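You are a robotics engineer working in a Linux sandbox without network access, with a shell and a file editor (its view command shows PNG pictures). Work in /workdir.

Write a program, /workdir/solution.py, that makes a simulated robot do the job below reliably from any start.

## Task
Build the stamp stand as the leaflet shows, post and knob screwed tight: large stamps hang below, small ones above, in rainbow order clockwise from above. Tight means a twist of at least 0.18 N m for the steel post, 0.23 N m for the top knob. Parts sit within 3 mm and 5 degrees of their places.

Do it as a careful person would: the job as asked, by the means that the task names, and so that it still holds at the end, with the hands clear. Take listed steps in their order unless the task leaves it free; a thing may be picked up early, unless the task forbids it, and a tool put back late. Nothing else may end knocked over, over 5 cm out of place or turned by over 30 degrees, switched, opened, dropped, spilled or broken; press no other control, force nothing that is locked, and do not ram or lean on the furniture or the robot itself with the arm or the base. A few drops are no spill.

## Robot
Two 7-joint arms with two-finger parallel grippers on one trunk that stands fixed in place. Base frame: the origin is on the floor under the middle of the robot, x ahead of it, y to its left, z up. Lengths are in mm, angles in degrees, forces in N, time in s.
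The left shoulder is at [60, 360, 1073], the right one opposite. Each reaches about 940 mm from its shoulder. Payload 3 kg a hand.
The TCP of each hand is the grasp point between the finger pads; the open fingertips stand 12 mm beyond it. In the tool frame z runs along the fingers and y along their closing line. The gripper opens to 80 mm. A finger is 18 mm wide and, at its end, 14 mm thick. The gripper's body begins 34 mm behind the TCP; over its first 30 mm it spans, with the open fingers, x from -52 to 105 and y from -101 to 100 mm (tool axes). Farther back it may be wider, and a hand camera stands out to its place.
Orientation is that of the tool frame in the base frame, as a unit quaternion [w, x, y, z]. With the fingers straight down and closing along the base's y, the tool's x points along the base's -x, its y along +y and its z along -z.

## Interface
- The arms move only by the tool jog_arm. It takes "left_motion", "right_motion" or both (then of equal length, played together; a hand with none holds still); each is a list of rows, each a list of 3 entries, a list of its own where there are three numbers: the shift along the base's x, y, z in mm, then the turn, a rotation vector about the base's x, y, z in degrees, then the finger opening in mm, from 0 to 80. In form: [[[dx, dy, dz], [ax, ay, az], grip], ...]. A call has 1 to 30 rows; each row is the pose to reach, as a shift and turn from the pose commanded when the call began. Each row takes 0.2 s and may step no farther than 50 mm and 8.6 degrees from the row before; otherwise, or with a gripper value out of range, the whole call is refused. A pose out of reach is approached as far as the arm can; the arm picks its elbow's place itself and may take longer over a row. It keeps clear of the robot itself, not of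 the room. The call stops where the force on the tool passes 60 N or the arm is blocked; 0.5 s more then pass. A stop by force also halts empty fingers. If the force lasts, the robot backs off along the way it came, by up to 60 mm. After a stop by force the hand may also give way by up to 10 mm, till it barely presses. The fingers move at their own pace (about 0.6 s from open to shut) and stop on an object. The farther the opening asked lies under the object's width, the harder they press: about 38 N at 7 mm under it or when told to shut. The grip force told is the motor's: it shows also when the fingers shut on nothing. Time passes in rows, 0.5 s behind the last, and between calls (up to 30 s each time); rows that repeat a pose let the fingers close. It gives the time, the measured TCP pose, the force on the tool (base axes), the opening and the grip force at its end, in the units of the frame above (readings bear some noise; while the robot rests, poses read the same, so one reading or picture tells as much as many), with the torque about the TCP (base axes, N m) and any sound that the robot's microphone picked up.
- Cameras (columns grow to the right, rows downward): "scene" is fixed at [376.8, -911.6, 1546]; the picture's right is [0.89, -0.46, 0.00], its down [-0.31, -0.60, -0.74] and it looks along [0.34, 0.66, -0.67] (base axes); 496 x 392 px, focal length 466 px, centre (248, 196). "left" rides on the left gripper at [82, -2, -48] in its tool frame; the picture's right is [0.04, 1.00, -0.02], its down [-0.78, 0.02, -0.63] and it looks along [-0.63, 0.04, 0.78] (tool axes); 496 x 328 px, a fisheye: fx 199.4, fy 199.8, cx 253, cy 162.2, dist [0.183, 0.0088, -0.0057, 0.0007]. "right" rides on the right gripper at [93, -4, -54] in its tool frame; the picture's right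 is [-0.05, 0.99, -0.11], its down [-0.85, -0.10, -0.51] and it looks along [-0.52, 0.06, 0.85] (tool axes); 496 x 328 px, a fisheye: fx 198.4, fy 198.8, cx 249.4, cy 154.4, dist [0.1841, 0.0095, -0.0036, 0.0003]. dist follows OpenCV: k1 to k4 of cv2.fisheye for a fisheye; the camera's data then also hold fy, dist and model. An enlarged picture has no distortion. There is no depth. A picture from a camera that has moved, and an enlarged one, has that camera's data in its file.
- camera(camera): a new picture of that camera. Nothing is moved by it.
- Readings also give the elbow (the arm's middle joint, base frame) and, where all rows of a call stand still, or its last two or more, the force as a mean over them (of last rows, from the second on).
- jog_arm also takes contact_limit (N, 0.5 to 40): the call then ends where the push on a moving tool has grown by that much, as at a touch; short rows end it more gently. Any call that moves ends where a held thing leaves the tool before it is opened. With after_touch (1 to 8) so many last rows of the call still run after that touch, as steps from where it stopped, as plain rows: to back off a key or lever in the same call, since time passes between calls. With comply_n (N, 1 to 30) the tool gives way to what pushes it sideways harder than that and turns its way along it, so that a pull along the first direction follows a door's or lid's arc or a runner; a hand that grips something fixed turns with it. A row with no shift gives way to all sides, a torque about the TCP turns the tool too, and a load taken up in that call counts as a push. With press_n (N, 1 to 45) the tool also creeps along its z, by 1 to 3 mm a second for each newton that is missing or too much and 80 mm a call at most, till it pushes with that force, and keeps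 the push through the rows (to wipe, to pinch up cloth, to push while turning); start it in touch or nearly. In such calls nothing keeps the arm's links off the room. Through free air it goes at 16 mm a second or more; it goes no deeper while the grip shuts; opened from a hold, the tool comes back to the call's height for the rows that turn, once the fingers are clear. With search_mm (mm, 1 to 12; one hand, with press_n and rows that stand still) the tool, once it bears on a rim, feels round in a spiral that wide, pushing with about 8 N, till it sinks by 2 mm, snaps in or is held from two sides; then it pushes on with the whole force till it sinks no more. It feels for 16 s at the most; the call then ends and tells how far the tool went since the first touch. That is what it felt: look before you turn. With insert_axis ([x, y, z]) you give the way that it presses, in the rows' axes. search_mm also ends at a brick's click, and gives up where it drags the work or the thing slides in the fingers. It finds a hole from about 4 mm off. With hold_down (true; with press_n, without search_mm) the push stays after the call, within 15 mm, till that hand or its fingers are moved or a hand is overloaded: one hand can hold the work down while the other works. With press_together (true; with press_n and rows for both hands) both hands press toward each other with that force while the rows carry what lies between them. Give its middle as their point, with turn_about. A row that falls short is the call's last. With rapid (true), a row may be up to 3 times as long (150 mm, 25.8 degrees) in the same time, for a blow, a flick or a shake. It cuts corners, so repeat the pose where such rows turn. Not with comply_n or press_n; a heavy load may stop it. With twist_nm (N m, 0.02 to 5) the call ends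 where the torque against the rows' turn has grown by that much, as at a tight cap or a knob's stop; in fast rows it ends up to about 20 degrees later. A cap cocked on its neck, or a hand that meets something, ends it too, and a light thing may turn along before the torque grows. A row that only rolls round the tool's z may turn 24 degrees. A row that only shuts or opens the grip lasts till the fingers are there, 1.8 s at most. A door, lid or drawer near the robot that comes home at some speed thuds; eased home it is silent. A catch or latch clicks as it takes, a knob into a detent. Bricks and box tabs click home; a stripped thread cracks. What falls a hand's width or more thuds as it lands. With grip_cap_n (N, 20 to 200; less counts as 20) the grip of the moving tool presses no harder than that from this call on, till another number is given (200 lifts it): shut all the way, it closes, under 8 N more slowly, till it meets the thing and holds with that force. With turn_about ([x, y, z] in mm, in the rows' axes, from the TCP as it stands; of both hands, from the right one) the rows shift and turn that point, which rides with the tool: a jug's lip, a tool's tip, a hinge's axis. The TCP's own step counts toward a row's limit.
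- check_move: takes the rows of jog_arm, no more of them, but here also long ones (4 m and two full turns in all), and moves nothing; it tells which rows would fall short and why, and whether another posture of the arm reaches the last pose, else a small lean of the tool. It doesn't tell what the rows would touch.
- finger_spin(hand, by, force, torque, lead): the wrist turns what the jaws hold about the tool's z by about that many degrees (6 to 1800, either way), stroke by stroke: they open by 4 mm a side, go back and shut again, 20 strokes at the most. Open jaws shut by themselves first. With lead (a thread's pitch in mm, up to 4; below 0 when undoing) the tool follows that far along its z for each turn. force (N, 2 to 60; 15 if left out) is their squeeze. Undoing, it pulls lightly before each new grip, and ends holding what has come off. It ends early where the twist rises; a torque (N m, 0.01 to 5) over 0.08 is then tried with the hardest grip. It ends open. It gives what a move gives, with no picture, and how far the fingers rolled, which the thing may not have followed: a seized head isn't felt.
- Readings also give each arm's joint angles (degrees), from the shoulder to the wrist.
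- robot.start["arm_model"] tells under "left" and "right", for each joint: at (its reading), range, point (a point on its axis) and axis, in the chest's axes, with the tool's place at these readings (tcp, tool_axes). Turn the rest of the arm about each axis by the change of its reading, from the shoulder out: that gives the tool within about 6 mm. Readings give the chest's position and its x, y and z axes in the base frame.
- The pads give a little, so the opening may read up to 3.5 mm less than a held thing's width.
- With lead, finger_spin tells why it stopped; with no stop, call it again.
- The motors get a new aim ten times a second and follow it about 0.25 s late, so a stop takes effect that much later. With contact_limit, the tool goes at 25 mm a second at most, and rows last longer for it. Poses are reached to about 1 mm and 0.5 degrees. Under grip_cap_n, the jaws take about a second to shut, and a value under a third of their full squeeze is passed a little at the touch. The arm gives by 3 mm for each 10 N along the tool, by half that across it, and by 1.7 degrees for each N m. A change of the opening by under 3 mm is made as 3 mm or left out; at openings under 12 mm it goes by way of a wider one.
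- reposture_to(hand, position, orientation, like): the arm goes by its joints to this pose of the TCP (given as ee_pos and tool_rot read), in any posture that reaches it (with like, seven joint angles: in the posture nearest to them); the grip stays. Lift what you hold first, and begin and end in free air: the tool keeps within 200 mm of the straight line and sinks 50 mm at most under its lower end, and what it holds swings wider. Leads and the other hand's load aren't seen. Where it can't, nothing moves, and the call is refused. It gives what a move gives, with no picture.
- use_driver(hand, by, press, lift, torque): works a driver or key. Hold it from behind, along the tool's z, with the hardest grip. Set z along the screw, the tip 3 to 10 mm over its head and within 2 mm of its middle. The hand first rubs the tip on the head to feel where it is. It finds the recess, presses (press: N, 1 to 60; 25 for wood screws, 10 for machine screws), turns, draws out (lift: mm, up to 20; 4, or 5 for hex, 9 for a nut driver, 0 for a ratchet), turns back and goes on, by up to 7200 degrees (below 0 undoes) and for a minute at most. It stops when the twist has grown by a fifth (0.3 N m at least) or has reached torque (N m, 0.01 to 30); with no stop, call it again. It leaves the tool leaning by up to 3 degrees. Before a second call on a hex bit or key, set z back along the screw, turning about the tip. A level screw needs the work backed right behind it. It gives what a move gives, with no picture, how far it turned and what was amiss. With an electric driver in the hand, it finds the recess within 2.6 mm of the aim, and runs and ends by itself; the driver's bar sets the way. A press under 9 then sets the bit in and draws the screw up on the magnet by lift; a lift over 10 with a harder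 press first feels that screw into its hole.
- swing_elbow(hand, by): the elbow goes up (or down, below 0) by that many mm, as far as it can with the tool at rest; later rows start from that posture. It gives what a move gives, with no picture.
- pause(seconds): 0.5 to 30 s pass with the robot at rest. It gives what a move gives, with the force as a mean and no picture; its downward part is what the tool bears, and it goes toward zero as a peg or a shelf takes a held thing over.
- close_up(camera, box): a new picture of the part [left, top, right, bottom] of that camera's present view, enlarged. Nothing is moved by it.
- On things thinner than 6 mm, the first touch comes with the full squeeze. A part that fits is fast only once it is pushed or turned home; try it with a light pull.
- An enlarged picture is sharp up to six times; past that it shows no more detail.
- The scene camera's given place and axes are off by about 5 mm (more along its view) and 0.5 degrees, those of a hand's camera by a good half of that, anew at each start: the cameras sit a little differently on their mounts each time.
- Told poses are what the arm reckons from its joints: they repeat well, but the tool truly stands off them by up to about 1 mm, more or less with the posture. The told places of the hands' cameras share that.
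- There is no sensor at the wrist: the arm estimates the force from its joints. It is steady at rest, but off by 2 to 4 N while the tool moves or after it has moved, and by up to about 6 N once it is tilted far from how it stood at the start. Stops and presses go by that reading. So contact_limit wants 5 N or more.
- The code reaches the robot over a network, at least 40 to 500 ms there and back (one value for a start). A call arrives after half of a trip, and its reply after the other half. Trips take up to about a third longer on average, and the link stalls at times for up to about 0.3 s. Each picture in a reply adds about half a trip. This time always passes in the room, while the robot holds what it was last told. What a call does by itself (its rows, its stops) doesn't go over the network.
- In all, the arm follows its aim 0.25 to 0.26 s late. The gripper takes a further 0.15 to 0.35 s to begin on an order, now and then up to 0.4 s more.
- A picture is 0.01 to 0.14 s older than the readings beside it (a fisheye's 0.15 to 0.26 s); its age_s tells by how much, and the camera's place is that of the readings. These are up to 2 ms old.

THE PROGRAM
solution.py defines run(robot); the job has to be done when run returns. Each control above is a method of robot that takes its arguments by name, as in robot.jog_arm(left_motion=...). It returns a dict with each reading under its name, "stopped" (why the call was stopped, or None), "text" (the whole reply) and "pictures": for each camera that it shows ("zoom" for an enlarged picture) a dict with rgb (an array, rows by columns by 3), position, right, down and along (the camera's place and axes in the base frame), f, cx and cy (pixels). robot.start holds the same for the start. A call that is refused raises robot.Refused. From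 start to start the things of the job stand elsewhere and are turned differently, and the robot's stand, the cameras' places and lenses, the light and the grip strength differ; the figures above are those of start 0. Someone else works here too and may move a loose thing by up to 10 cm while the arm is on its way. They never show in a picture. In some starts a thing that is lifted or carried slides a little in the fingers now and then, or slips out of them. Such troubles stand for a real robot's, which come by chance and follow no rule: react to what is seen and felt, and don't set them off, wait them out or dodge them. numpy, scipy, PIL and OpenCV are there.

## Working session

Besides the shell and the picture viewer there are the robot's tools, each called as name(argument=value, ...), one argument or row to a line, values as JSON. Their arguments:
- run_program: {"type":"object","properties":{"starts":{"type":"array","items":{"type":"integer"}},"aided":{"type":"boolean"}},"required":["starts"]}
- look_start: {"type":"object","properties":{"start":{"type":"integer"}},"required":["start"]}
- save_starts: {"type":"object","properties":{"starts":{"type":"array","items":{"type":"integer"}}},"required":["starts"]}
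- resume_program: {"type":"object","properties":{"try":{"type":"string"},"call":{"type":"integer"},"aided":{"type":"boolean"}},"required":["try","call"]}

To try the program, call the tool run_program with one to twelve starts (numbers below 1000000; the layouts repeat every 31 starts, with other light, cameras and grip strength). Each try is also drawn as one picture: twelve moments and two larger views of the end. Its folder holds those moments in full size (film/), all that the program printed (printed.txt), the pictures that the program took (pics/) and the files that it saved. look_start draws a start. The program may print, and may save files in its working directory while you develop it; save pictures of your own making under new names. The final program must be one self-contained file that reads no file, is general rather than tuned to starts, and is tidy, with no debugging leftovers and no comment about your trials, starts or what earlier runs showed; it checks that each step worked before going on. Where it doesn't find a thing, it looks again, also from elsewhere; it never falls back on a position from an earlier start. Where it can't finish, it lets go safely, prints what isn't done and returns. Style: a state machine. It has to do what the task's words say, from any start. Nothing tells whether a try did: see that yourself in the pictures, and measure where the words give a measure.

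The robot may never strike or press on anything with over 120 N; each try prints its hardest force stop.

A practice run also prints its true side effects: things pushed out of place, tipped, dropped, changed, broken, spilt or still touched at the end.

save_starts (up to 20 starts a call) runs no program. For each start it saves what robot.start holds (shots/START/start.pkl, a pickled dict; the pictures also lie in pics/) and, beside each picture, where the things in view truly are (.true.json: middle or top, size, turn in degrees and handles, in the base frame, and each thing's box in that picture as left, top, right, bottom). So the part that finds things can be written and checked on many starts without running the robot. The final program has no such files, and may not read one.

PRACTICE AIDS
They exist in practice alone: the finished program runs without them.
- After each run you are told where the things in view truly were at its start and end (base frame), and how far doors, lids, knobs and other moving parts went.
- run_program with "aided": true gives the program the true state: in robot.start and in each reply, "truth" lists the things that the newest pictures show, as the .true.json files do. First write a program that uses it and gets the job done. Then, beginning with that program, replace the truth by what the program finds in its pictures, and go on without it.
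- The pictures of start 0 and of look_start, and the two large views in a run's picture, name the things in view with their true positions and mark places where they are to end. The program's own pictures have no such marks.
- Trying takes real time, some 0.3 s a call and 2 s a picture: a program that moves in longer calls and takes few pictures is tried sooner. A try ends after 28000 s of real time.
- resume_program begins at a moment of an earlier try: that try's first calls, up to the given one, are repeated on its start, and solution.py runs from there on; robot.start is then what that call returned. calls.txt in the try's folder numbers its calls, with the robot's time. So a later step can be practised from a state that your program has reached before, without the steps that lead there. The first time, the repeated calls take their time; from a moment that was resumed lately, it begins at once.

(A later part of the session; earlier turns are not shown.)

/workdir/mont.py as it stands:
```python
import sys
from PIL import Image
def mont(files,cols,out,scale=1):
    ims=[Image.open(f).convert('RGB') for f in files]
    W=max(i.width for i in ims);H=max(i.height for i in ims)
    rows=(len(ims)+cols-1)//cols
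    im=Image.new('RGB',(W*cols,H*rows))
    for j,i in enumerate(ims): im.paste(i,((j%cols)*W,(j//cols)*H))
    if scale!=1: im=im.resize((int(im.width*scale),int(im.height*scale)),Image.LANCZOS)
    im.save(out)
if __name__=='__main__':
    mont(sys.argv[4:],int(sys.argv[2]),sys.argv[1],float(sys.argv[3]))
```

View /tmp/m.png

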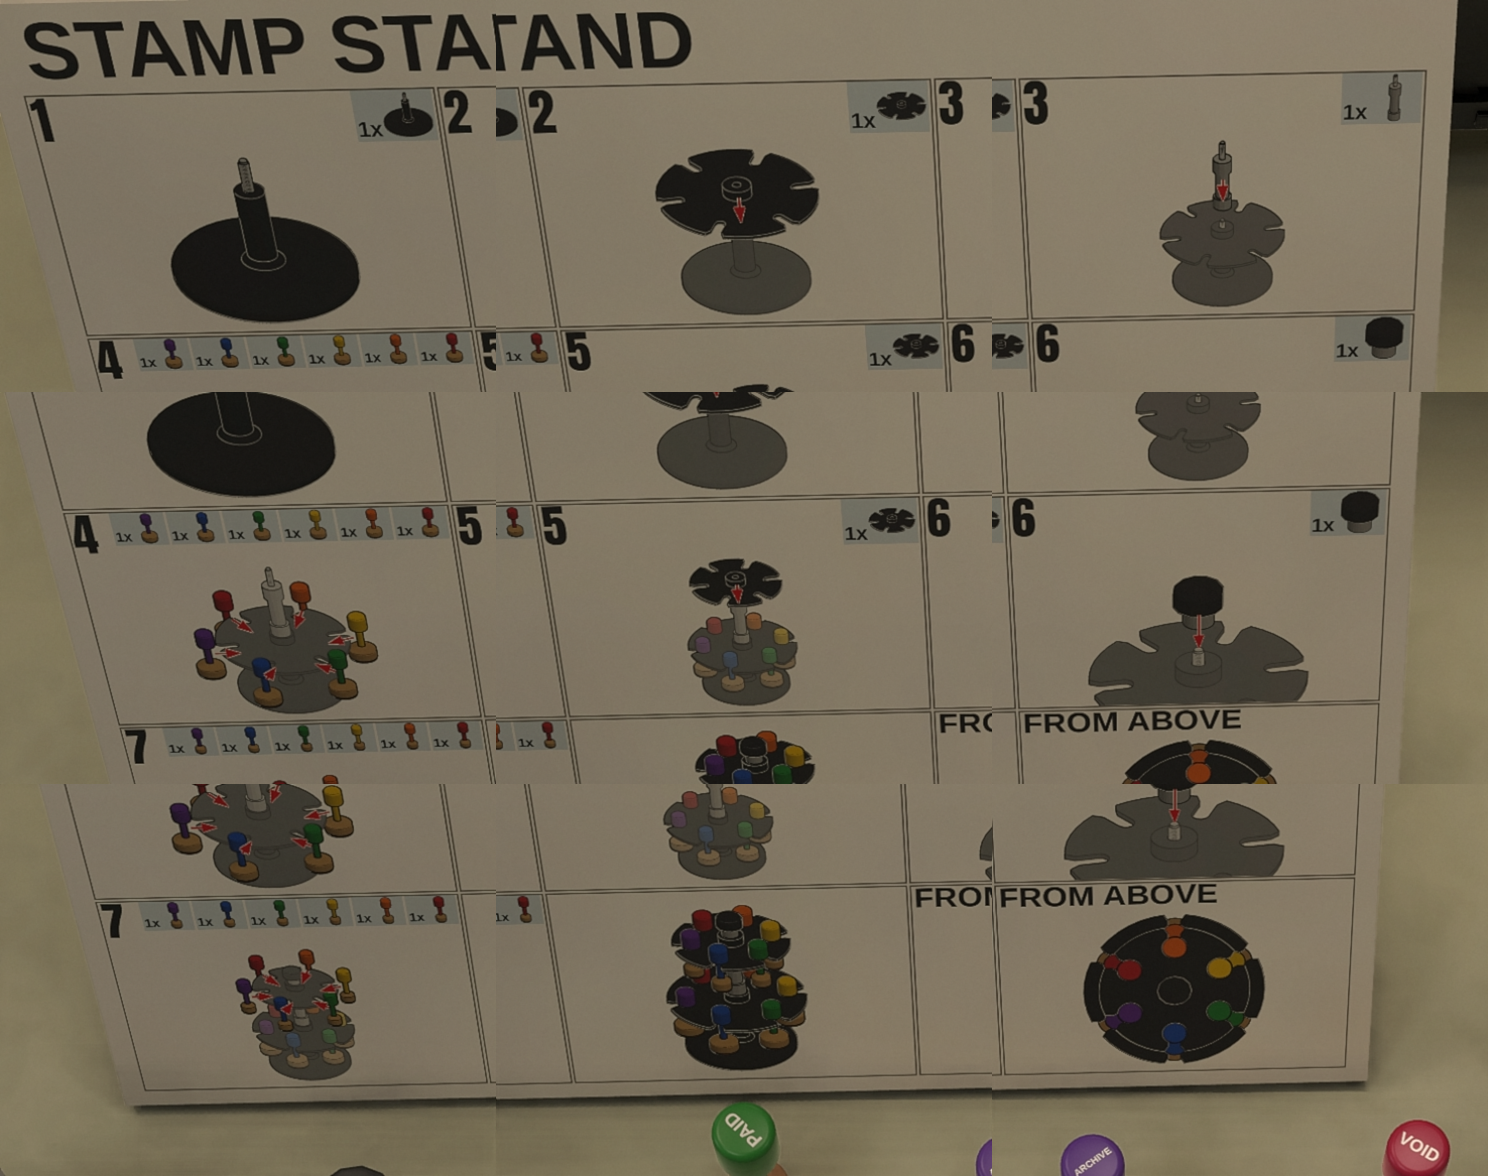

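```bash
cd /workdir; cat > solution.py <<'E'
from PIL import Image
import numpy as np, pickle
def run(robot):
    out={}
    def cu(cam, box, name):
        r = robot.close_up(camera=cam, box=[float(b) for b in box])
        p = r['pictures']['zoom']
        out[name]=p
        Image.fromarray(p['rgb']).save(name+'.png')
    print(robot.start['truth'])
    sc=robot.start['pictures']['scene']
    T=robot.start['truth']
    if isinstance(T,dict): T=[t for v in T.values() for t in (v['things'] if isinstance(v,dict) else v)]
    T={t['name']:t for t in T}
    for n in ['stamp stand foot','large slotted disc','small slotted disc','steel post','large red stamp','small blue stamp']:
        d=np.array(T[n]['centre'])-sc['position']
        z=d@sc['along']; u=sc['cx']+sc['f']*(d@sc['right'])/z; v=sc['cy']+sc['f']*(d@sc['down'])/z
        h=max(33,max(T[n]['size'])*0.55*sc['f']/z); w=h*496/392
        u=np.clip(u,w,496-w);v=np.clip(v,h,392-h)
        cu('scene',[u-w,v-h,u+w,v+h],'z_'+n.replace(' ','_'))
    pickle.dump(out,open('zooms.pkl','wb'))
E
```

```text
(no output)
```

run_program(
  starts=[1,2,4,5],
  aided=true,
)

```text
start 1: the program ran to its end; ended at 1 s after 6 calls; force stops 0; side effects: none; picture: runs/003_start1/film.png
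truly, at the start (base frame, mm): stamp stand foot middle [610.0, -168.0, 798.0], turned -122.0 degrees; large slotted disc middle [517.0, 55.0, 749.0], turned -77.0 degrees; large red stamp middle [480.0, -417.0, 778.0], turned 72.0 degrees; large orange stamp middle [771.0, -421.0, 778.0], turned -112.0 degrees; large yellow stamp middle [467.0, -234.0, 778.0], turned 45.0 degrees; large green stamp middle [787.0, -512.0, 778.0], turned 14.0 degrees; large blue stamp middle [669.0, -384.0, 778.0], turned -89.0 degrees; large purple stamp middle [602.0, -305.0, 778.0], turned -128.0 degrees; small slotted disc middle [535.0, -589.0, 749.0], turned -159.0 degrees; small red stamp middle [707.0, -571.0, 778.0], turned 144.0 degrees; small orange stamp middle [436.0, -68.0, 778.0], turned -120.0 degrees; small yellow stamp middle [618.0, -443.0, 778.0], turned 119.0 degrees; small green stamp middle [601.0, -389.0, 778.0], turned -156.0 degrees; small blue stamp middle [442.0, -350.0, 778.0], turned 109.0 degrees; small purple stamp middle [512.0, -299.0, 778.0], turned -160.0 degrees; steel post middle [658.0, 59.0, 810.0], turned -132.0 degrees
truly, at the end (base frame, mm): stamp stand foot middle [610.0, -168.0, 798.0], turned -122.0 degrees; large slotted disc middle [517.0, 55.0, 749.0], turned -77.0 degrees; large red stamp middle [480.0, -417.0, 778.0], turned 72.0 degrees; large orange stamp middle [771.0, -421.0, 778.0], turned -112.0 degrees; large yellow stamp middle [467.0, -234.0, 778.0], turned 45.0 degrees; large green stamp middle [787.0, -512.0, 778.0], turned 14.0 degrees; large blue stamp middle [669.0, -384.0, 778.0], turned -89.0 degrees; large purple stamp middle [602.0, -305.0, 778.0], turned -128.0 degrees; small slotted disc middle [535.0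, -589.0, 749.0], turned -159.0 degrees; small red stamp middle [707.0, -571.0, 778.0], turned 144.0 degrees; small orange stamp middle [436.0, -68.0, 778.0], turned -120.0 degrees; small yellow stamp middle [618.0, -443.0, 778.0], turned 119.0 degrees; small green stamp middle [601.0, -389.0, 778.0], turned -156.0 degrees; small blue stamp middle [442.0, -350.0, 778.0], turned 109.0 degrees; small purple stamp middle [512.0, -299.0, 778.0], turned -160.0 degrees; steel post middle [658.0, 59.0, 810.0], turned -132.0 degrees
[{'name': 'stamp stand foot', 'centre': [610.0, -168.0, 798.0], 'size': [142.0, 142.0, 114.0], 'yaw': -122.0, 'tilt': 0, 'foot_top_z': [741.0, 855.0]}, {'name': 'large slotted disc', 'centre': [517.0, 55.0, 749.0], 'size': [175.0, 174.0, 17.0], 'yaw': -77.0, 'tilt': 0, 'foot_top_z': [741.0, 757.0]}, {'name': 'large red stamp', 'centre': [480.0, -417.0, 778.0], 'size': [37.0, 37.0, 75.0], 'yaw': 72.0, 'tilt': 0, 'foot_top_z': [741.0, 816.0]}, {'name': 'large orange stamp', 'centre': [771.0, -421.0, 778.0], 'size': [37.0, 37.0, 75.0], 'yaw': -112.0, 'tilt': 0, 'foot_top_z': [741.0, 816.0]}, {'name': 'large yellow stamp', 'centre': [467.0, -234.0, 778.0], 'size': [37.0, 37.0, 75.0], 'yaw': 45.0, 'tilt': 0, 'foot_top_z': [741.0, 816.0]}, {'name': 'large green stamp', 'centre': [787.0, -512.0, 778.0], 'size': [37.0, 37.0, 75.0], 'yaw': 14.0, 'tilt': 0, 'foot_top_z': [741.0, 816.0]}, {'name': 'large blue stamp', 'centre': [669.0, -384.0, 778.0], 'size': [37.0, 37.0, 75.0], 'yaw': -89.0, 'tilt': 0, 'foot_top_z': [741.0, 816.0]}, {'name': 'large purple stamp', 'centre': [602.0, -305.0, 778.0], 'size': [37.0, 37.0, 75.0], 'yaw': -128.0, 'tilt': 0, 'foot_top_z': [741.0, 816.0]}, {'name': 'small slotted disc', 'centre': [535.0, -589.0, 749.0], 'size': [146.0, 144.0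, 17.0], 'yaw': -159.0, 'tilt': 0, 'foot_top_z': [741.0, 757.0]}, {'name': 'small red stamp', 'centre': [707.0, -571.0, 778.0], 'size': [25.0, 25.0, 75.0], 'yaw': 144.0, 'tilt': 0, 'foot_top_z': [741.0, 816.0]}, {'name': 'small orange stamp', 'centre': [436.0, -68.0, 778.0], 'size': [25.0, 25.0, 75.0], 'yaw': -120.0, 'tilt': 0, 'foot_top_z': [741.0, 816.0]}, {'name': 'small yellow stamp', 'centre': [618.0, -443.0, 778.0], 'size': [25.0, 25.0, 75.0], 'yaw': 119.0, 'tilt': 0, 'foot_top_z': [741.0, 816.0]}, {'name': 'small green stamp', 'centre': [601.0, -389.0, 778.0], 'size': [25.0, 25.0, 75.0], 'yaw': -156.0, 'tilt': 0, 'foot_top_z': [741.0, 816.0]}, {'name': 'small blue stamp', 'centre': [442.0, -350.0, 778.0], 'size': [25.0, 25.0, 75.0], 'yaw': 109.0, 'tilt': 0, 'foot_top_z': [741.0, 816.0]}, {'name': 'small purple stamp', 'centre': [512.0, -299.0, 778.0], 'size': [25.0, 25.0, 75.0], 'yaw': -160.0, 'tilt': 0, 'foot_top_z': [741.0, 816.0]}, {'name': 'steel post', 'centre': [658.0, 59.0, 810.0], 'size': [26.0, 26.0, 114.0], 'yaw': -132.0, 'tilt': 0, 'foot_top_z': [753.0, 868.0]}]

start 2: the program ran to its end; ended at 2 s after 6 calls; force stops 0; side effects: none; picture: runs/003_start2/film.png
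truly, at the start (base frame, mm): stamp stand foot middle [640.0, -47.0, 813.0], turned 119.0 degrees; large slotted disc middle [509.0, 141.0, 764.0], turned -85.0 degrees; large red stamp middle [589.0, -339.0, 793.0], turned 63.0 degrees; large orange stamp middle [626.0, -211.0, 793.0], turned -85.0 degrees; large yellow stamp middle [551.0, -218.0, 793.0], turned -2.0 degrees; large green stamp middle [661.0, -340.0, 793.0], turned 152.0 degrees; large blue stamp middle [763.0, -286.0, 793.0], turned -168.0 degrees; large purple stamp middle [873.0, -277.0, 793.0], turned -120.0 degrees; small slotted disc middle [767.0, -561.0, 764.0], turned 157.0 degrees; small red stamp middle [837.0, -359.0, 793.0], turned 1.0 degrees; small orange stamp middle [555.0, -279.0, 793.0], turned -148.0 degrees; small yellow stamp middle [486.0, -110.0, 793.0], turned -87.0 degrees; small green stamp middle [668.0, -181.0, 793.0], turned -7.0 degrees; small blue stamp middle [551.0, -154.0, 793.0], turned 174.0 degrees; small purple stamp middle [481.0, -27.0, 793.0], turned -89.0 degrees; steel post middle [644.0, 175.0, 825.0], turned 52.0 degrees
truly, at the end (base frame, mm): stamp stand foot middle [640.0, -47.0, 813.0], turned 119.0 degrees; large slotted disc middle [509.0, 141.0, 764.0], turned -85.0 degrees; large red stamp middle [589.0, -339.0, 793.0], turned 63.0 degrees; large orange stamp middle [626.0, -211.0, 793.0], turned -85.0 degrees; large yellow stamp middle [551.0, -218.0, 793.0], turned -2.0 degrees; large green stamp middle [661.0, -340.0, 793.0], turned 152.0 degrees; large blue stamp middle [763.0, -286.0, 793.0], turned -168.0 degrees; large purple stamp middle [873.0, -277.0, 793.0], turned -120.0 degrees; small slotted disc middle [767.0, -561.0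, 764.0], turned 157.0 degrees; small red stamp middle [837.0, -359.0, 793.0], turned 1.0 degrees; small orange stamp middle [555.0, -279.0, 793.0], turned -148.0 degrees; small yellow stamp middle [486.0, -110.0, 793.0], turned -87.0 degrees; small green stamp middle [668.0, -181.0, 793.0], turned -7.0 degrees; small blue stamp middle [551.0, -154.0, 793.0], turned 174.0 degrees; small purple stamp middle [481.0, -27.0, 793.0], turned -89.0 degrees; steel post middle [644.0, 175.0, 825.0], turned 52.0 degrees
[{'name': 'stamp stand foot', 'centre': [640.0, -47.0, 813.0], 'size': [142.0, 142.0, 115.0], 'yaw': 119.0, 'tilt': 0, 'foot_top_z': [755.0, 870.0]}, {'name': 'large slotted disc', 'centre': [509.0, 141.0, 764.0], 'size': [175.0, 174.0, 17.0], 'yaw': -85.0, 'tilt': 0, 'foot_top_z': [755.0, 772.0]}, {'name': 'large red stamp', 'centre': [589.0, -339.0, 793.0], 'size': [38.0, 38.0, 75.0], 'yaw': 63.0, 'tilt': 0, 'foot_top_z': [755.0, 830.0]}, {'name': 'large orange stamp', 'centre': [626.0, -211.0, 793.0], 'size': [38.0, 38.0, 75.0], 'yaw': -85.0, 'tilt': 0, 'foot_top_z': [755.0, 830.0]}, {'name': 'large yellow stamp', 'centre': [551.0, -218.0, 793.0], 'size': [38.0, 38.0, 75.0], 'yaw': -2.0, 'tilt': 0, 'foot_top_z': [755.0, 830.0]}, {'name': 'large green stamp', 'centre': [661.0, -340.0, 793.0], 'size': [38.0, 38.0, 75.0], 'yaw': 152.0, 'tilt': 0, 'foot_top_z': [755.0, 830.0]}, {'name': 'large blue stamp', 'centre': [763.0, -286.0, 793.0], 'size': [38.0, 38.0, 75.0], 'yaw': -168.0, 'tilt': 0, 'foot_top_z': [755.0, 830.0]}, {'name': 'large purple stamp', 'centre': [873.0, -277.0, 793.0], 'size': [38.0, 38.0, 75.0], 'yaw': -120.0, 'tilt': 0, 'foot_top_z': [755.0, 830.0]}, {'name': 'small slotted disc', 'centre': [767.0, -561.0, 764.0], 'size': [146.0, 145.0, 17.0], 'yaw':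 157.0, 'tilt': 0, 'foot_top_z': [755.0, 772.0]}, {'name': 'small red stamp', 'centre': [837.0, -359.0, 793.0], 'size': [25.0, 25.0, 75.0], 'yaw': 1.0, 'tilt': 0, 'foot_top_z': [755.0, 830.0]}, {'name': 'small orange stamp', 'centre': [555.0, -279.0, 793.0], 'size': [25.0, 25.0, 75.0], 'yaw': -148.0, 'tilt': 0, 'foot_top_z': [755.0, 830.0]}, {'name': 'small yellow stamp', 'centre': [486.0, -110.0, 793.0], 'size': [25.0, 25.0, 75.0], 'yaw': -87.0, 'tilt': 0, 'foot_top_z': [755.0, 830.0]}, {'name': 'small green stamp', 'centre': [668.0, -181.0, 793.0], 'size': [25.0, 25.0, 75.0], 'yaw': -7.0, 'tilt': 0, 'foot_top_z': [755.0, 830.0]}, {'name': 'small blue stamp', 'centre': [551.0, -154.0, 793.0], 'size': [25.0, 25.0, 75.0], 'yaw': 174.0, 'tilt': 0, 'foot_top_z': [755.0, 830.0]}, {'name': 'small purple stamp', 'centre': [481.0, -27.0, 793.0], 'size': [25.0, 25.0, 75.0], 'yaw': -89.0, 'tilt': 0, 'foot_top_z': [755.0, 830.0]}, {'name': 'steel post', 'centre': [644.0, 175.0, 825.0], 'size': [26.0, 26.0, 115.0], 'yaw': 52.0, 'tilt': 0, 'foot_top_z': [768.0, 883.0]}]

start 4: the program ran to its end; ended at 1 s after 6 calls; force stops 0; side effects: none; picture: runs/003_start4/film.png
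truly, at the start (base frame, mm): stamp stand foot middle [512.0, -200.0, 806.0], turned -96.0 degrees; large slotted disc middle [404.0, 33.0, 757.0], turned 33.0 degrees; large red stamp middle [436.0, -338.0, 786.0], turned -77.0 degrees; large orange stamp middle [664.0, -464.0, 786.0], turned -28.0 degrees; large yellow stamp middle [362.0, -155.0, 786.0], turned 179.0 degrees; large green stamp middle [376.0, -284.0, 786.0], turned -96.0 degrees; large blue stamp middle [619.0, -524.0, 786.0], turned -95.0 degrees; large purple stamp middle [388.0, -630.0, 786.0], turned -57.0 degrees; small slotted disc middle [553.0, -703.0, 757.0], turned -153.0 degrees; small red stamp middle [508.0, -338.0, 786.0], turned -80.0 degrees; small orange stamp middle [566.0, -84.0, 786.0], turned -3.0 degrees; small yellow stamp middle [389.0, -396.0, 786.0], turned -177.0 degrees; small green stamp middle [477.0, -415.0, 786.0], turned -156.0 degrees; small blue stamp middle [595.0, -308.0, 786.0], turned 137.0 degrees; small purple stamp middle [598.0, -432.0, 786.0], turned -161.0 degrees; steel post middle [566.0, 59.0, 819.0], turned -7.0 degrees
truly, at the end (base frame, mm): stamp stand foot middle [512.0, -200.0, 806.0], turned -96.0 degrees; large slotted disc middle [404.0, 33.0, 757.0], turned 33.0 degrees; large red stamp middle [436.0, -338.0, 786.0], turned -77.0 degrees; large orange stamp middle [664.0, -464.0, 786.0], turned -28.0 degrees; large yellow stamp middle [362.0, -155.0, 786.0], turned 179.0 degrees; large green stamp middle [376.0, -284.0, 786.0], turned -96.0 degrees; large blue stamp middle [619.0, -524.0, 786.0], turned -95.0 degrees; large purple stamp middle [388.0, -630.0, 786.0], turned -57.0 degrees; small slotted disc middle [553.0, -703.0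, 757.0], turned -153.0 degrees; small red stamp middle [508.0, -338.0, 786.0], turned -80.0 degrees; small orange stamp middle [566.0, -84.0, 786.0], turned -3.0 degrees; small yellow stamp middle [389.0, -396.0, 786.0], turned -177.0 degrees; small green stamp middle [477.0, -415.0, 786.0], turned -156.0 degrees; small blue stamp middle [595.0, -308.0, 786.0], turned 137.0 degrees; small purple stamp middle [598.0, -432.0, 786.0], turned -161.0 degrees; steel post middle [566.0, 59.0, 819.0], turned -7.0 degrees
[{'name': 'stamp stand foot', 'centre': [512.0, -200.0, 806.0], 'size': [144.0, 144.0, 116.0], 'yaw': -96.0, 'tilt': 0, 'foot_top_z': [748.0, 865.0]}, {'name': 'large slotted disc', 'centre': [404.0, 33.0, 757.0], 'size': [178.0, 176.0, 17.0], 'yaw': 33.0, 'tilt': 0, 'foot_top_z': [748.0, 765.0]}, {'name': 'large red stamp', 'centre': [436.0, -338.0, 786.0], 'size': [38.0, 38.0, 76.0], 'yaw': -77.0, 'tilt': 0, 'foot_top_z': [748.0, 824.0]}, {'name': 'large orange stamp', 'centre': [664.0, -464.0, 786.0], 'size': [38.0, 38.0, 76.0], 'yaw': -28.0, 'tilt': 0, 'foot_top_z': [748.0, 824.0]}, {'name': 'large yellow stamp', 'centre': [362.0, -155.0, 786.0], 'size': [38.0, 38.0, 76.0], 'yaw': 179.0, 'tilt': 0, 'foot_top_z': [748.0, 824.0]}, {'name': 'large green stamp', 'centre': [376.0, -284.0, 786.0], 'size': [38.0, 38.0, 76.0], 'yaw': -96.0, 'tilt': 0, 'foot_top_z': [748.0, 824.0]}, {'name': 'large blue stamp', 'centre': [619.0, -524.0, 786.0], 'size': [38.0, 38.0, 76.0], 'yaw': -95.0, 'tilt': 0, 'foot_top_z': [748.0, 824.0]}, {'name': 'large purple stamp', 'centre': [388.0, -630.0, 786.0], 'size': [38.0, 38.0, 76.0], 'yaw': -57.0, 'tilt': 0, 'foot_top_z': [748.0, 824.0]}, {'name': 'small slotted disc', 'centre': [553.0, -703.0, 757.0], 'size': [148.0, 146.0, 17.0],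 'yaw': -153.0, 'tilt': 0, 'foot_top_z': [748.0, 765.0]}, {'name': 'small red stamp', 'centre': [508.0, -338.0, 786.0], 'size': [25.0, 25.0, 76.0], 'yaw': -80.0, 'tilt': 0, 'foot_top_z': [748.0, 824.0]}, {'name': 'small orange stamp', 'centre': [566.0, -84.0, 786.0], 'size': [25.0, 25.0, 76.0], 'yaw': -3.0, 'tilt': 0, 'foot_top_z': [748.0, 824.0]}, {'name': 'small yellow stamp', 'centre': [389.0, -396.0, 786.0], 'size': [25.0, 25.0, 76.0], 'yaw': -177.0, 'tilt': 0, 'foot_top_z': [748.0, 824.0]}, {'name': 'small green stamp', 'centre': [477.0, -415.0, 786.0], 'size': [25.0, 25.0, 76.0], 'yaw': -156.0, 'tilt': 0, 'foot_top_z': [748.0, 824.0]}, {'name': 'small blue stamp', 'centre': [595.0, -308.0, 786.0], 'size': [25.0, 25.0, 76.0], 'yaw': 137.0, 'tilt': 0, 'foot_top_z': [748.0, 824.0]}, {'name': 'small purple stamp', 'centre': [598.0, -432.0, 786.0], 'size': [25.0, 25.0, 76.0], 'yaw': -161.0, 'tilt': 0, 'foot_top_z': [748.0, 824.0]}, {'name': 'steel post', 'centre': [566.0, 59.0, 819.0], 'size': [26.0, 26.0, 116.0], 'yaw': -7.0, 'tilt': 0, 'foot_top_z': [761.0, 877.0]}]

start 5: the program ran to its end; ended at 1 s after 6 calls; force stops 0; side effects: none; picture: runs/003_start5/film.png
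truly, at the start (base frame, mm): stamp stand foot middle [655.0, -62.0, 817.0], turned 91.0 degrees; large slotted disc middle [602.0, 134.0, 768.0], turned -5.0 degrees; large red stamp middle [664.0, -246.0, 797.0], turned -109.0 degrees; large orange stamp middle [737.0, -310.0, 797.0], turned -85.0 degrees; large yellow stamp middle [898.0, -355.0, 797.0], turned 3.0 degrees; large green stamp middle [838.0, -405.0, 797.0], turned 5.0 degrees; large blue stamp middle [655.0, -355.0, 797.0], turned 97.0 degrees; large purple stamp middle [800.0, -176.0, 797.0], turned -46.0 degrees; small slotted disc middle [780.0, -581.0, 768.0], turned -73.0 degrees; small red stamp middle [822.0, -296.0, 797.0], turned -114.0 degrees; small orange stamp middle [732.0, -434.0, 797.0], turned -175.0 degrees; small yellow stamp middle [677.0, -294.0, 797.0], turned -88.0 degrees; small green stamp middle [800.0, -77.0, 797.0], turned 54.0 degrees; small blue stamp middle [599.0, -237.0, 797.0], turned 132.0 degrees; small purple stamp middle [748.0, -241.0, 797.0], turned 101.0 degrees; steel post middle [743.0, 170.0, 829.0], turned 28.0 degrees
truly, at the end (base frame, mm): stamp stand foot middle [655.0, -62.0, 817.0], turned 91.0 degrees; large slotted disc middle [602.0, 134.0, 768.0], turned -5.0 degrees; large red stamp middle [664.0, -246.0, 797.0], turned -109.0 degrees; large orange stamp middle [737.0, -310.0, 797.0], turned -85.0 degrees; large yellow stamp middle [898.0, -355.0, 797.0], turned 3.0 degrees; large green stamp middle [838.0, -405.0, 797.0], turned 5.0 degrees; large blue stamp middle [655.0, -355.0, 797.0], turned 97.0 degrees; large purple stamp middle [800.0, -176.0, 797.0], turned -46.0 degrees; small slotted disc middle [780.0, -581.0, 768.0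], turned -73.0 degrees; small red stamp middle [822.0, -296.0, 797.0], turned -114.0 degrees; small orange stamp middle [732.0, -434.0, 797.0], turned -175.0 degrees; small yellow stamp middle [677.0, -294.0, 797.0], turned -88.0 degrees; small green stamp middle [800.0, -77.0, 797.0], turned 54.0 degrees; small blue stamp middle [599.0, -237.0, 797.0], turned 132.0 degrees; small purple stamp middle [748.0, -241.0, 797.0], turned 101.0 degrees; steel post middle [743.0, 170.0, 829.0], turned 28.0 degrees
[{'name': 'stamp stand foot', 'centre': [655.0, -62.0, 817.0], 'size': [142.0, 142.0, 115.0], 'yaw': 91.0, 'tilt': 0, 'foot_top_z': [759.0, 874.0]}, {'name': 'large slotted disc', 'centre': [602.0, 134.0, 768.0], 'size': [176.0, 175.0, 17.0], 'yaw': -5.0, 'tilt': 0, 'foot_top_z': [759.0, 776.0]}, {'name': 'large red stamp', 'centre': [664.0, -246.0, 797.0], 'size': [38.0, 38.0, 75.0], 'yaw': -109.0, 'tilt': 0, 'foot_top_z': [759.0, 835.0]}, {'name': 'large orange stamp', 'centre': [737.0, -310.0, 797.0], 'size': [38.0, 38.0, 75.0], 'yaw': -85.0, 'tilt': 0, 'foot_top_z': [759.0, 835.0]}, {'name': 'large yellow stamp', 'centre': [898.0, -355.0, 797.0], 'size': [38.0, 38.0, 75.0], 'yaw': 3.0, 'tilt': 0, 'foot_top_z': [759.0, 835.0]}, {'name': 'large green stamp', 'centre': [838.0, -405.0, 797.0], 'size': [38.0, 38.0, 75.0], 'yaw': 5.0, 'tilt': 0, 'foot_top_z': [759.0, 835.0]}, {'name': 'large blue stamp', 'centre': [655.0, -355.0, 797.0], 'size': [38.0, 38.0, 75.0], 'yaw': 97.0, 'tilt': 0, 'foot_top_z': [759.0, 835.0]}, {'name': 'large purple stamp', 'centre': [800.0, -176.0, 797.0], 'size': [38.0, 38.0, 75.0], 'yaw': -46.0, 'tilt': 0, 'foot_top_z': [759.0, 835.0]}, {'name': 'small slotted disc', 'centre': [780.0, -581.0, 768.0], 'size': [147.0, 145.0, 17.0], 'yaw': -73.0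, 'tilt': 0, 'foot_top_z': [759.0, 776.0]}, {'name': 'small red stamp', 'centre': [822.0, -296.0, 797.0], 'size': [25.0, 25.0, 75.0], 'yaw': -114.0, 'tilt': 0, 'foot_top_z': [759.0, 835.0]}, {'name': 'small orange stamp', 'centre': [732.0, -434.0, 797.0], 'size': [25.0, 25.0, 75.0], 'yaw': -175.0, 'tilt': 0, 'foot_top_z': [759.0, 835.0]}, {'name': 'small yellow stamp', 'centre': [677.0, -294.0, 797.0], 'size': [25.0, 25.0, 75.0], 'yaw': -88.0, 'tilt': 0, 'foot_top_z': [759.0, 835.0]}, {'name': 'small green stamp', 'centre': [800.0, -77.0, 797.0], 'size': [25.0, 25.0, 75.0], 'yaw': 54.0, 'tilt': 0, 'foot_top_z': [759.0, 835.0]}, {'name': 'small blue stamp', 'centre': [599.0, -237.0, 797.0], 'size': [25.0, 25.0, 75.0], 'yaw': 132.0, 'tilt': 0, 'foot_top_z': [759.0, 835.0]}, {'name': 'small purple stamp', 'centre': [748.0, -241.0, 797.0], 'size': [25.0, 25.0, 75.0], 'yaw': 101.0, 'tilt': 0, 'foot_top_z': [759.0, 835.0]}, {'name': 'steel post', 'centre': [743.0, 170.0, 829.0], 'size': [26.0, 26.0, 115.0], 'yaw': 28.0, 'tilt': 0, 'foot_top_z': [772.0, 887.0]}]
```

```bash
cd /workdir; python3 mont.py /tmp/m.png 3 1 runs/003_start1/z_*.png runs/003_start4/z_*.png;  python3 mont.py /tmp/m2.png 3 1 runs/003_start2/z_*.png runs/003_start5/z_*.png
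```

```text
(no output)
```

View /tmp/m.png

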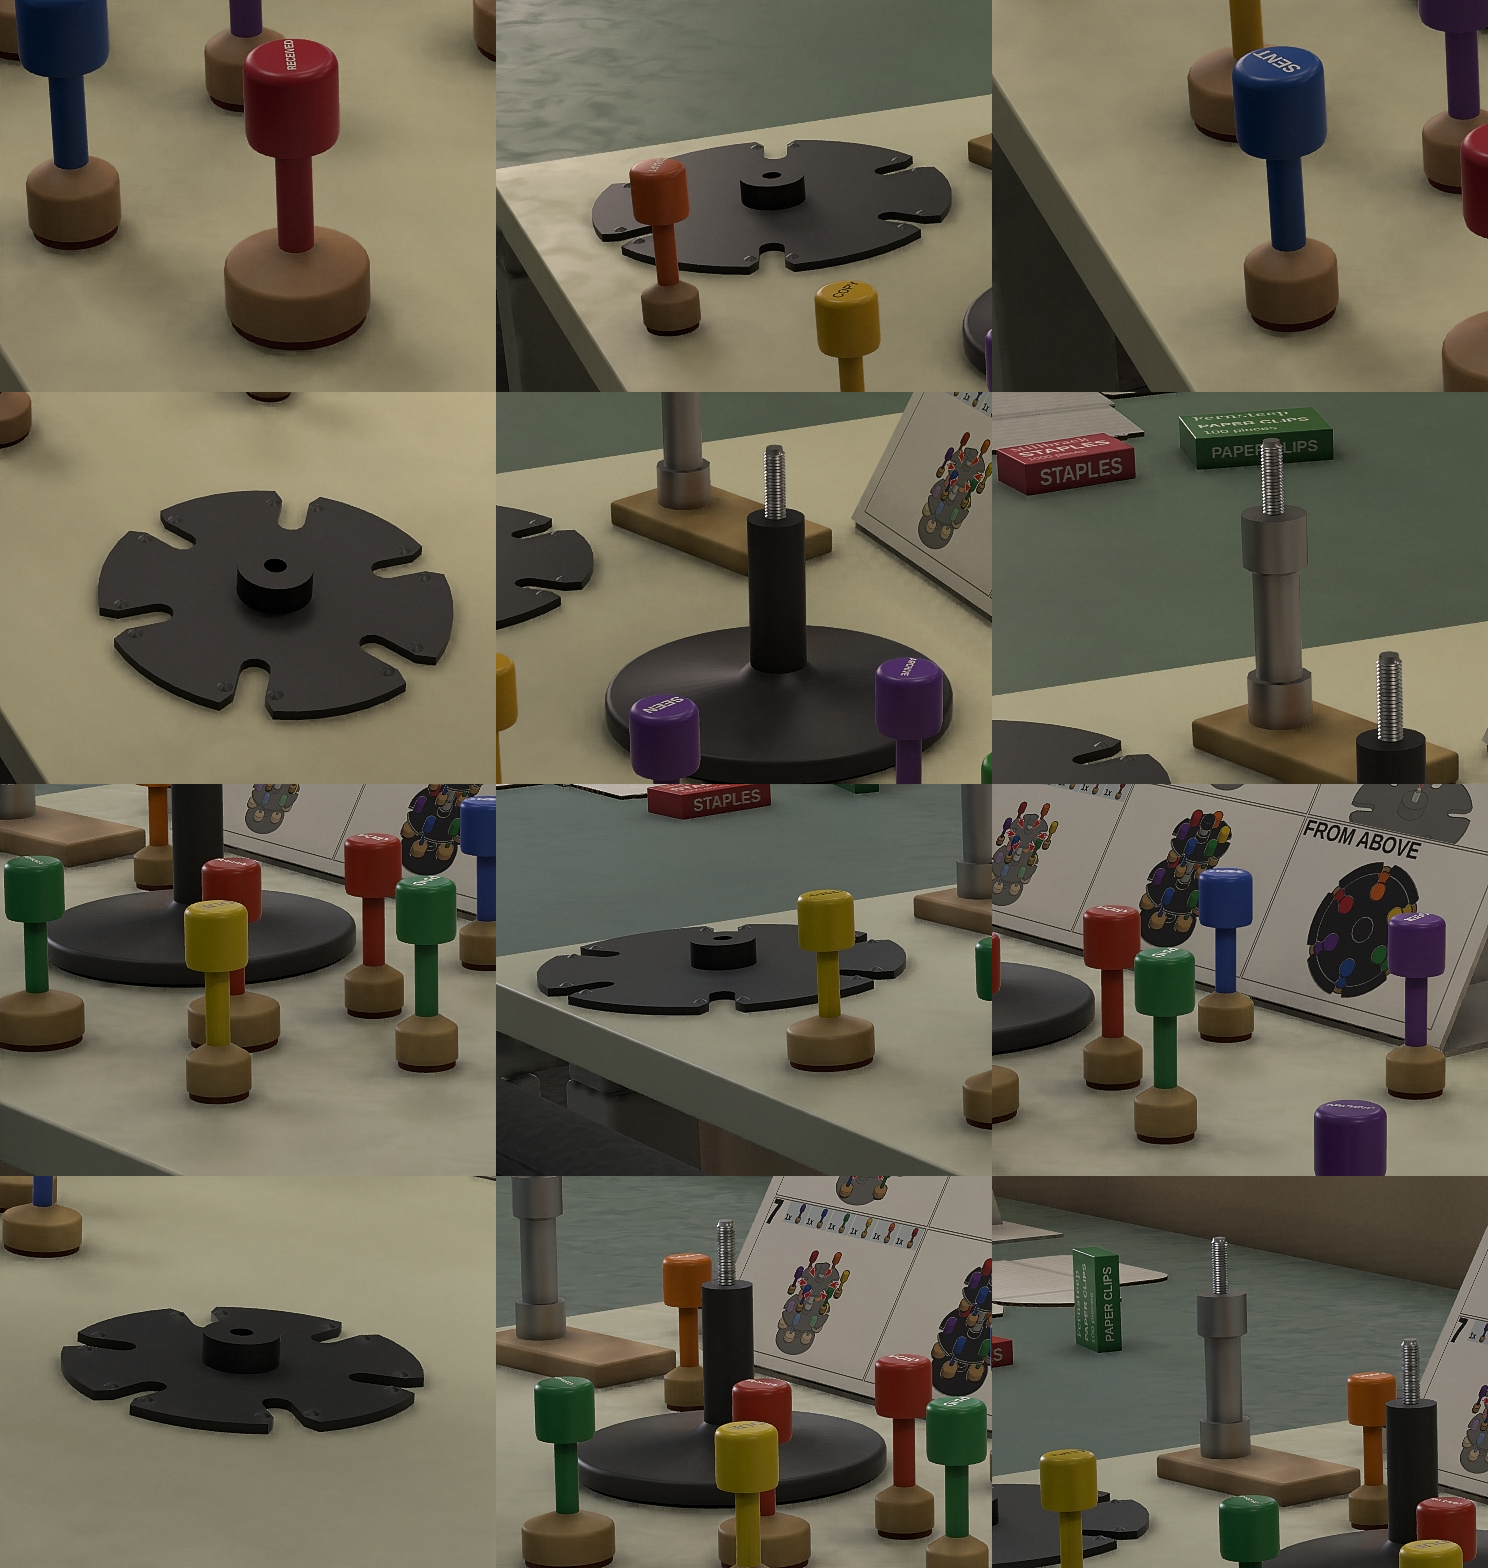

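View /tmp/m2.png

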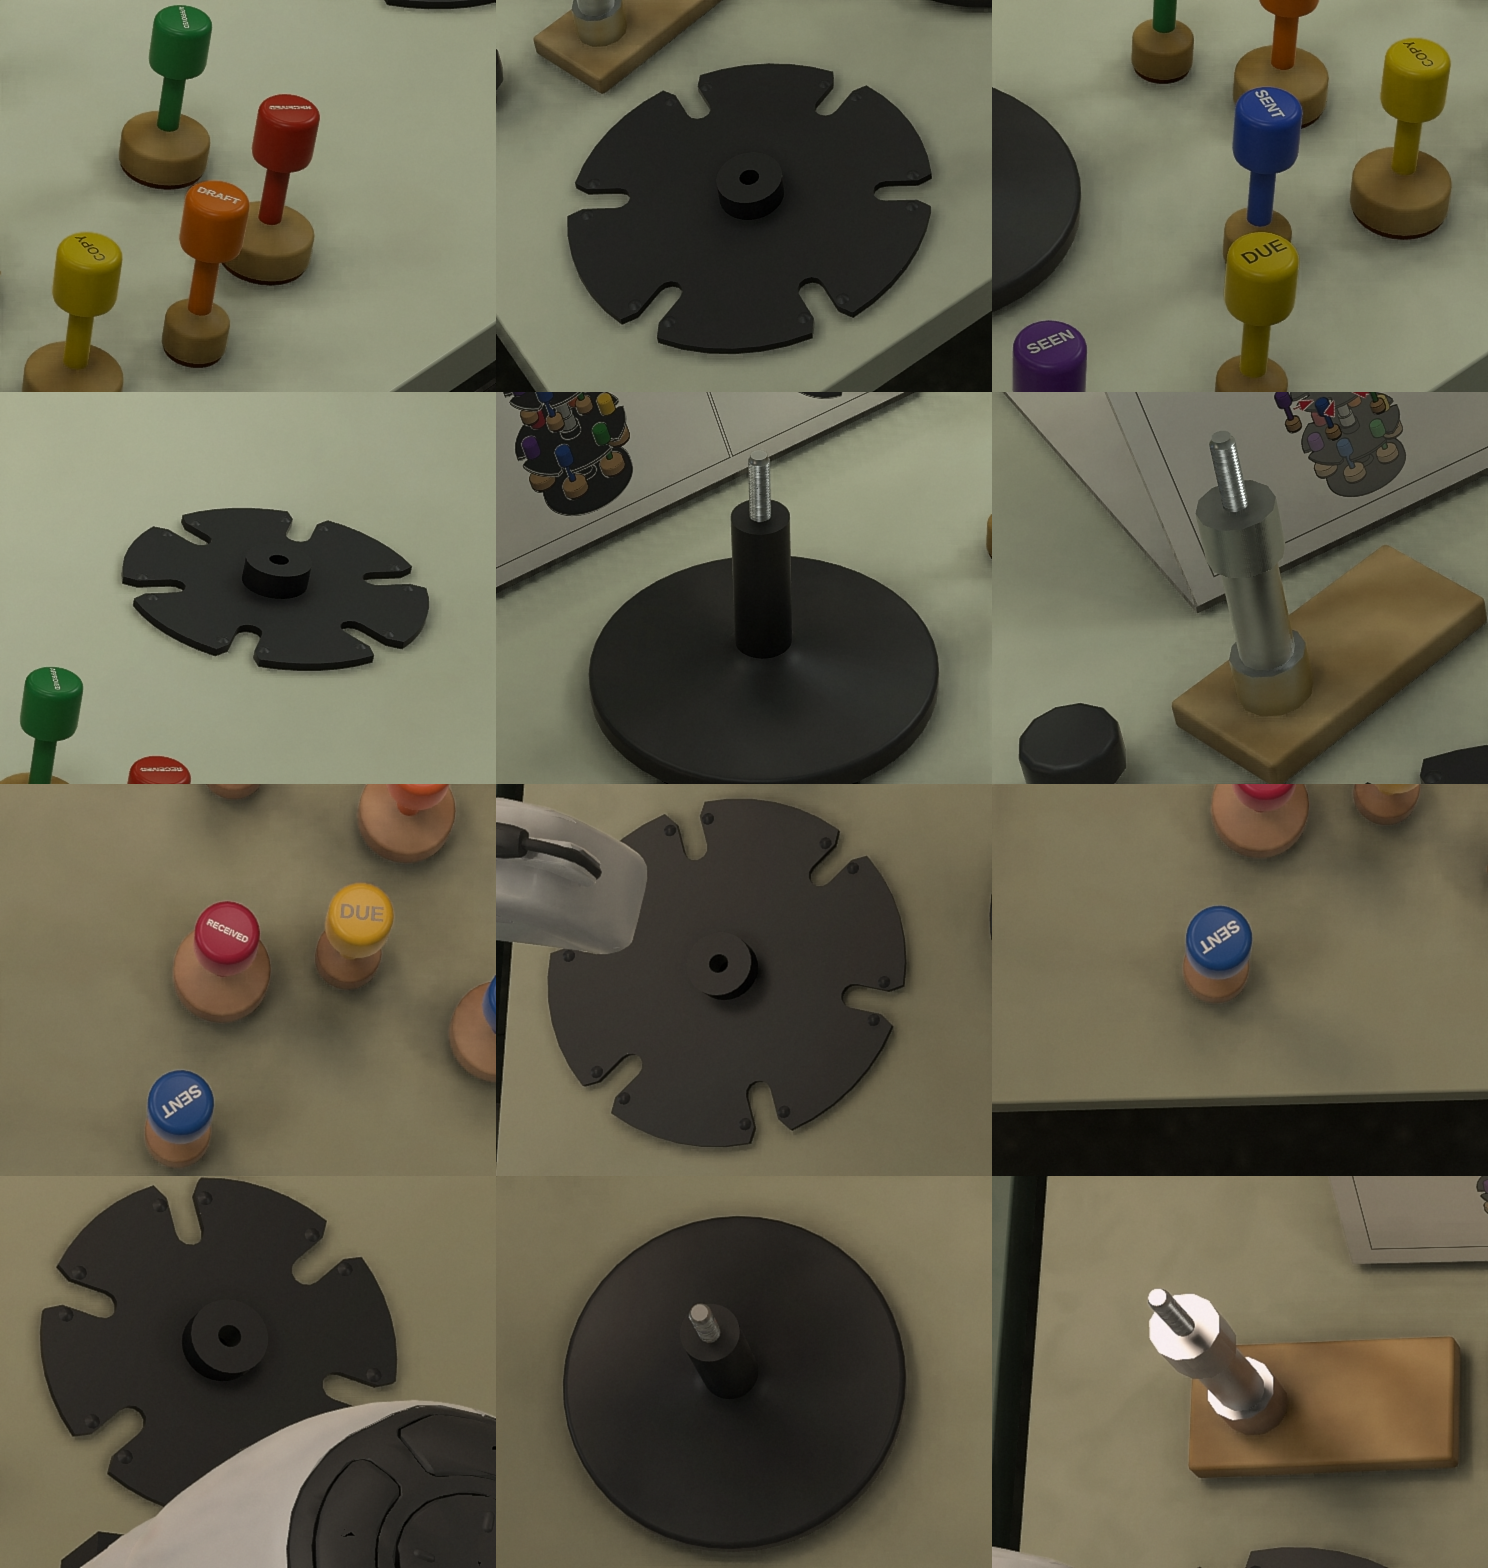

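```bash
cd /workdir; cat > tr.py <<'E'
import json,numpy as np
def truth(s):
    T={}
    for c in ['scene','right','left']:
        for t in json.load(open(f'/workdir/shots/{s}/pics/000_{c}.true.json'))['things']: T[t['name']]=t
    return T
E
python3 -c "
from tr import *
import pickle
for s in range(16):
    T=truth(s)
    st=[t for n,t in T.items() if n.endswith('stamp')]
    P=np.array([t['centre'][:2] for t in st])
    D=np.linalg.norm(P[:,None]-P[None],axis=2)+1e3*np.eye(len(P))
    R=np.array([60,-360]);L=np.array([60,360])
    c=lambda n:np.array(T[n]['centre'][:2])
    d=lambda a,b:int(np.linalg.norm(a-b))
    dr=np.linalg.norm(P-R,axis=1)
    S=pickle.load(open(f'shots/{s}/start.pkl','rb'))
    print(s,len(T),'tilt',max(t['tilt'] for t in T.values()),'minsp',int(D.min()),'stampR',int(dr.min()),np.sort(dr)[-3:].astype(int),'tofoot',int(np.linalg.norm(P-c('stamp stand foot'),axis=1).min()),'footR/L',d(c('stamp stand foot'),R),d(c('stamp stand foot'),L),'sdisc',d(c('small slotted disc'),R),'ldisc',d(c('large slotted disc'),L),'post',d(c('steel post'),L),S['left_ee_pos'],S['right_ee_pos'],S['chest position'][2])
"
python3 - <<'E'
from PIL import Image
im=Image.new('RGB',(496*4,328*4))
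for i in range(16):
    im.paste(Image.open(f'/workdir/shots/{i}/pics/000_left.png').rotate(180),((i%4)*496,(i//4)*328))
im.save('/tmp/m.png')
E
```

```text
0 16 tilt 0 minsp 52 stampR 529 [662 705 854] tofoot 141 footR/L 681 724 sdisc 736 ldisc 554 post 658 [409.1, 34.8, 1056.8] [469.5, -378.8, 1088.4] 1072.8
1 16 tilt 0 minsp 56 stampR 382 [680 713 742] tofoot 137 footR/L 582 762 sdisc 527 ldisc 549 post 669 [547.7, 35.8, 1029.8] [506.4, -459.6, 1029.0] 1073.0
2 16 tilt 0 minsp 51 stampR 493 [706 777 817] tofoot 136 footR/L 659 708 sdisc 735 ldisc 499 post 612 [581.3, 162.9, 1054.0] [555.0, -387.8, 1108.6] 1073.0
3 16 tilt 0 minsp 54 stampR 466 [619 650 706] tofoot 135 footR/L 615 738 sdisc 685 ldisc 494 post 608 [482.6, 47.2, 1034.1] [436.5, -333.8, 1050.4] 1072.9
4 16 tilt 0 minsp 72 stampR 325 [576 582 612] tofoot 127 footR/L 479 719 sdisc 600 ldisc 474 post 588 [404.4, -69.3, 1091.7] [413.7, -463.1, 1013.9] 1072.9
5 16 tilt 0 minsp 49 stampR 552 [779 792 838] tofoot 145 footR/L 665 729 sdisc 753 ldisc 587 post 708 [563.3, 159.9, 1040.2] [537.8, -444.4, 1081.9] 1073.0
6 16 tilt 0 minsp 58 stampR 542 [811 813 880] tofoot 107 footR/L 716 772 sdisc 669 ldisc 578 post 692 [519.1, 139.4, 1021.2] [523.7, -348.1, 997.5] 1073.0
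7 16 tilt 0 minsp 49 stampR 469 [717 733 879] tofoot 120 footR/L 683 751 sdisc 646 ldisc 515 post 624 [633.4, 113.2, 1115.1] [447.1, -259.8, 1146.3] 1073.0
8 16 tilt 0 minsp 46 stampR 535 [756 773 880] tofoot 144 footR/L 709 812 sdisc 883 ldisc 614 post 700 [483.6, 38.3, 1030.3] [420.4, -389.8, 1095.6] 1073.0
9 16 tilt 0 minsp 49 stampR 459 [629 748 790] tofoot 106 footR/L 633 734 sdisc 699 ldisc 544 post 646 [484.9, 13.0, 1103.4] [494.8, -429.1, 1096.0] 1073.0
10 16 tilt 0 minsp 61 stampR 583 [796 838 895] tofoot 113 footR/L 878 771 sdisc 697 ldisc 618 post 757 [612.6, 231.5, 1107.1] [639.6, -217.5, 1127.3] 1073.0
11 16 tilt 0 minsp 39 stampR 566 [803 827 891] tofoot 123 footR/L 709 808 sdisc 795 ldisc 606 post 720 [510.8, 132.9, 1081.7] [298.5, -705.4, 1028.1] 1072.9
12 16 tilt 0 minsp 46 stampR 377 [567 572 668] tofoot 139 footR/L 534 726 sdisc 698 ldisc 523 post 626 [483.8, 37.4, 1023.7] [392.4, -369.4, 1039.3] 1072.9
13 16 tilt 0 minsp 63 stampR 436 [627 647 744] tofoot 115 footR/L 610 811 sdisc 688 ldisc 593 post 707 [611.1, -26.9, 1061.1] [467.5, -423.8, 1047.2] 1073.0
14 16 tilt 0 minsp 61 stampR 457 [688 790 872] tofoot 145 footR/L 652 706 sdisc 645 ldisc 467 post 564 [639.6, 198.0, 1045.8] [552.5, -317.4, 1097.0] 1073.2
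15 16 tilt 0 minsp 51 stampR 584 [754 775 827] tofoot 108 footR/L 722 763 sdisc 773 ldisc 578 post 710 [514.8, 128.4, 1001.9] [556.2, -320.9, 1090.7] 1072.9
```

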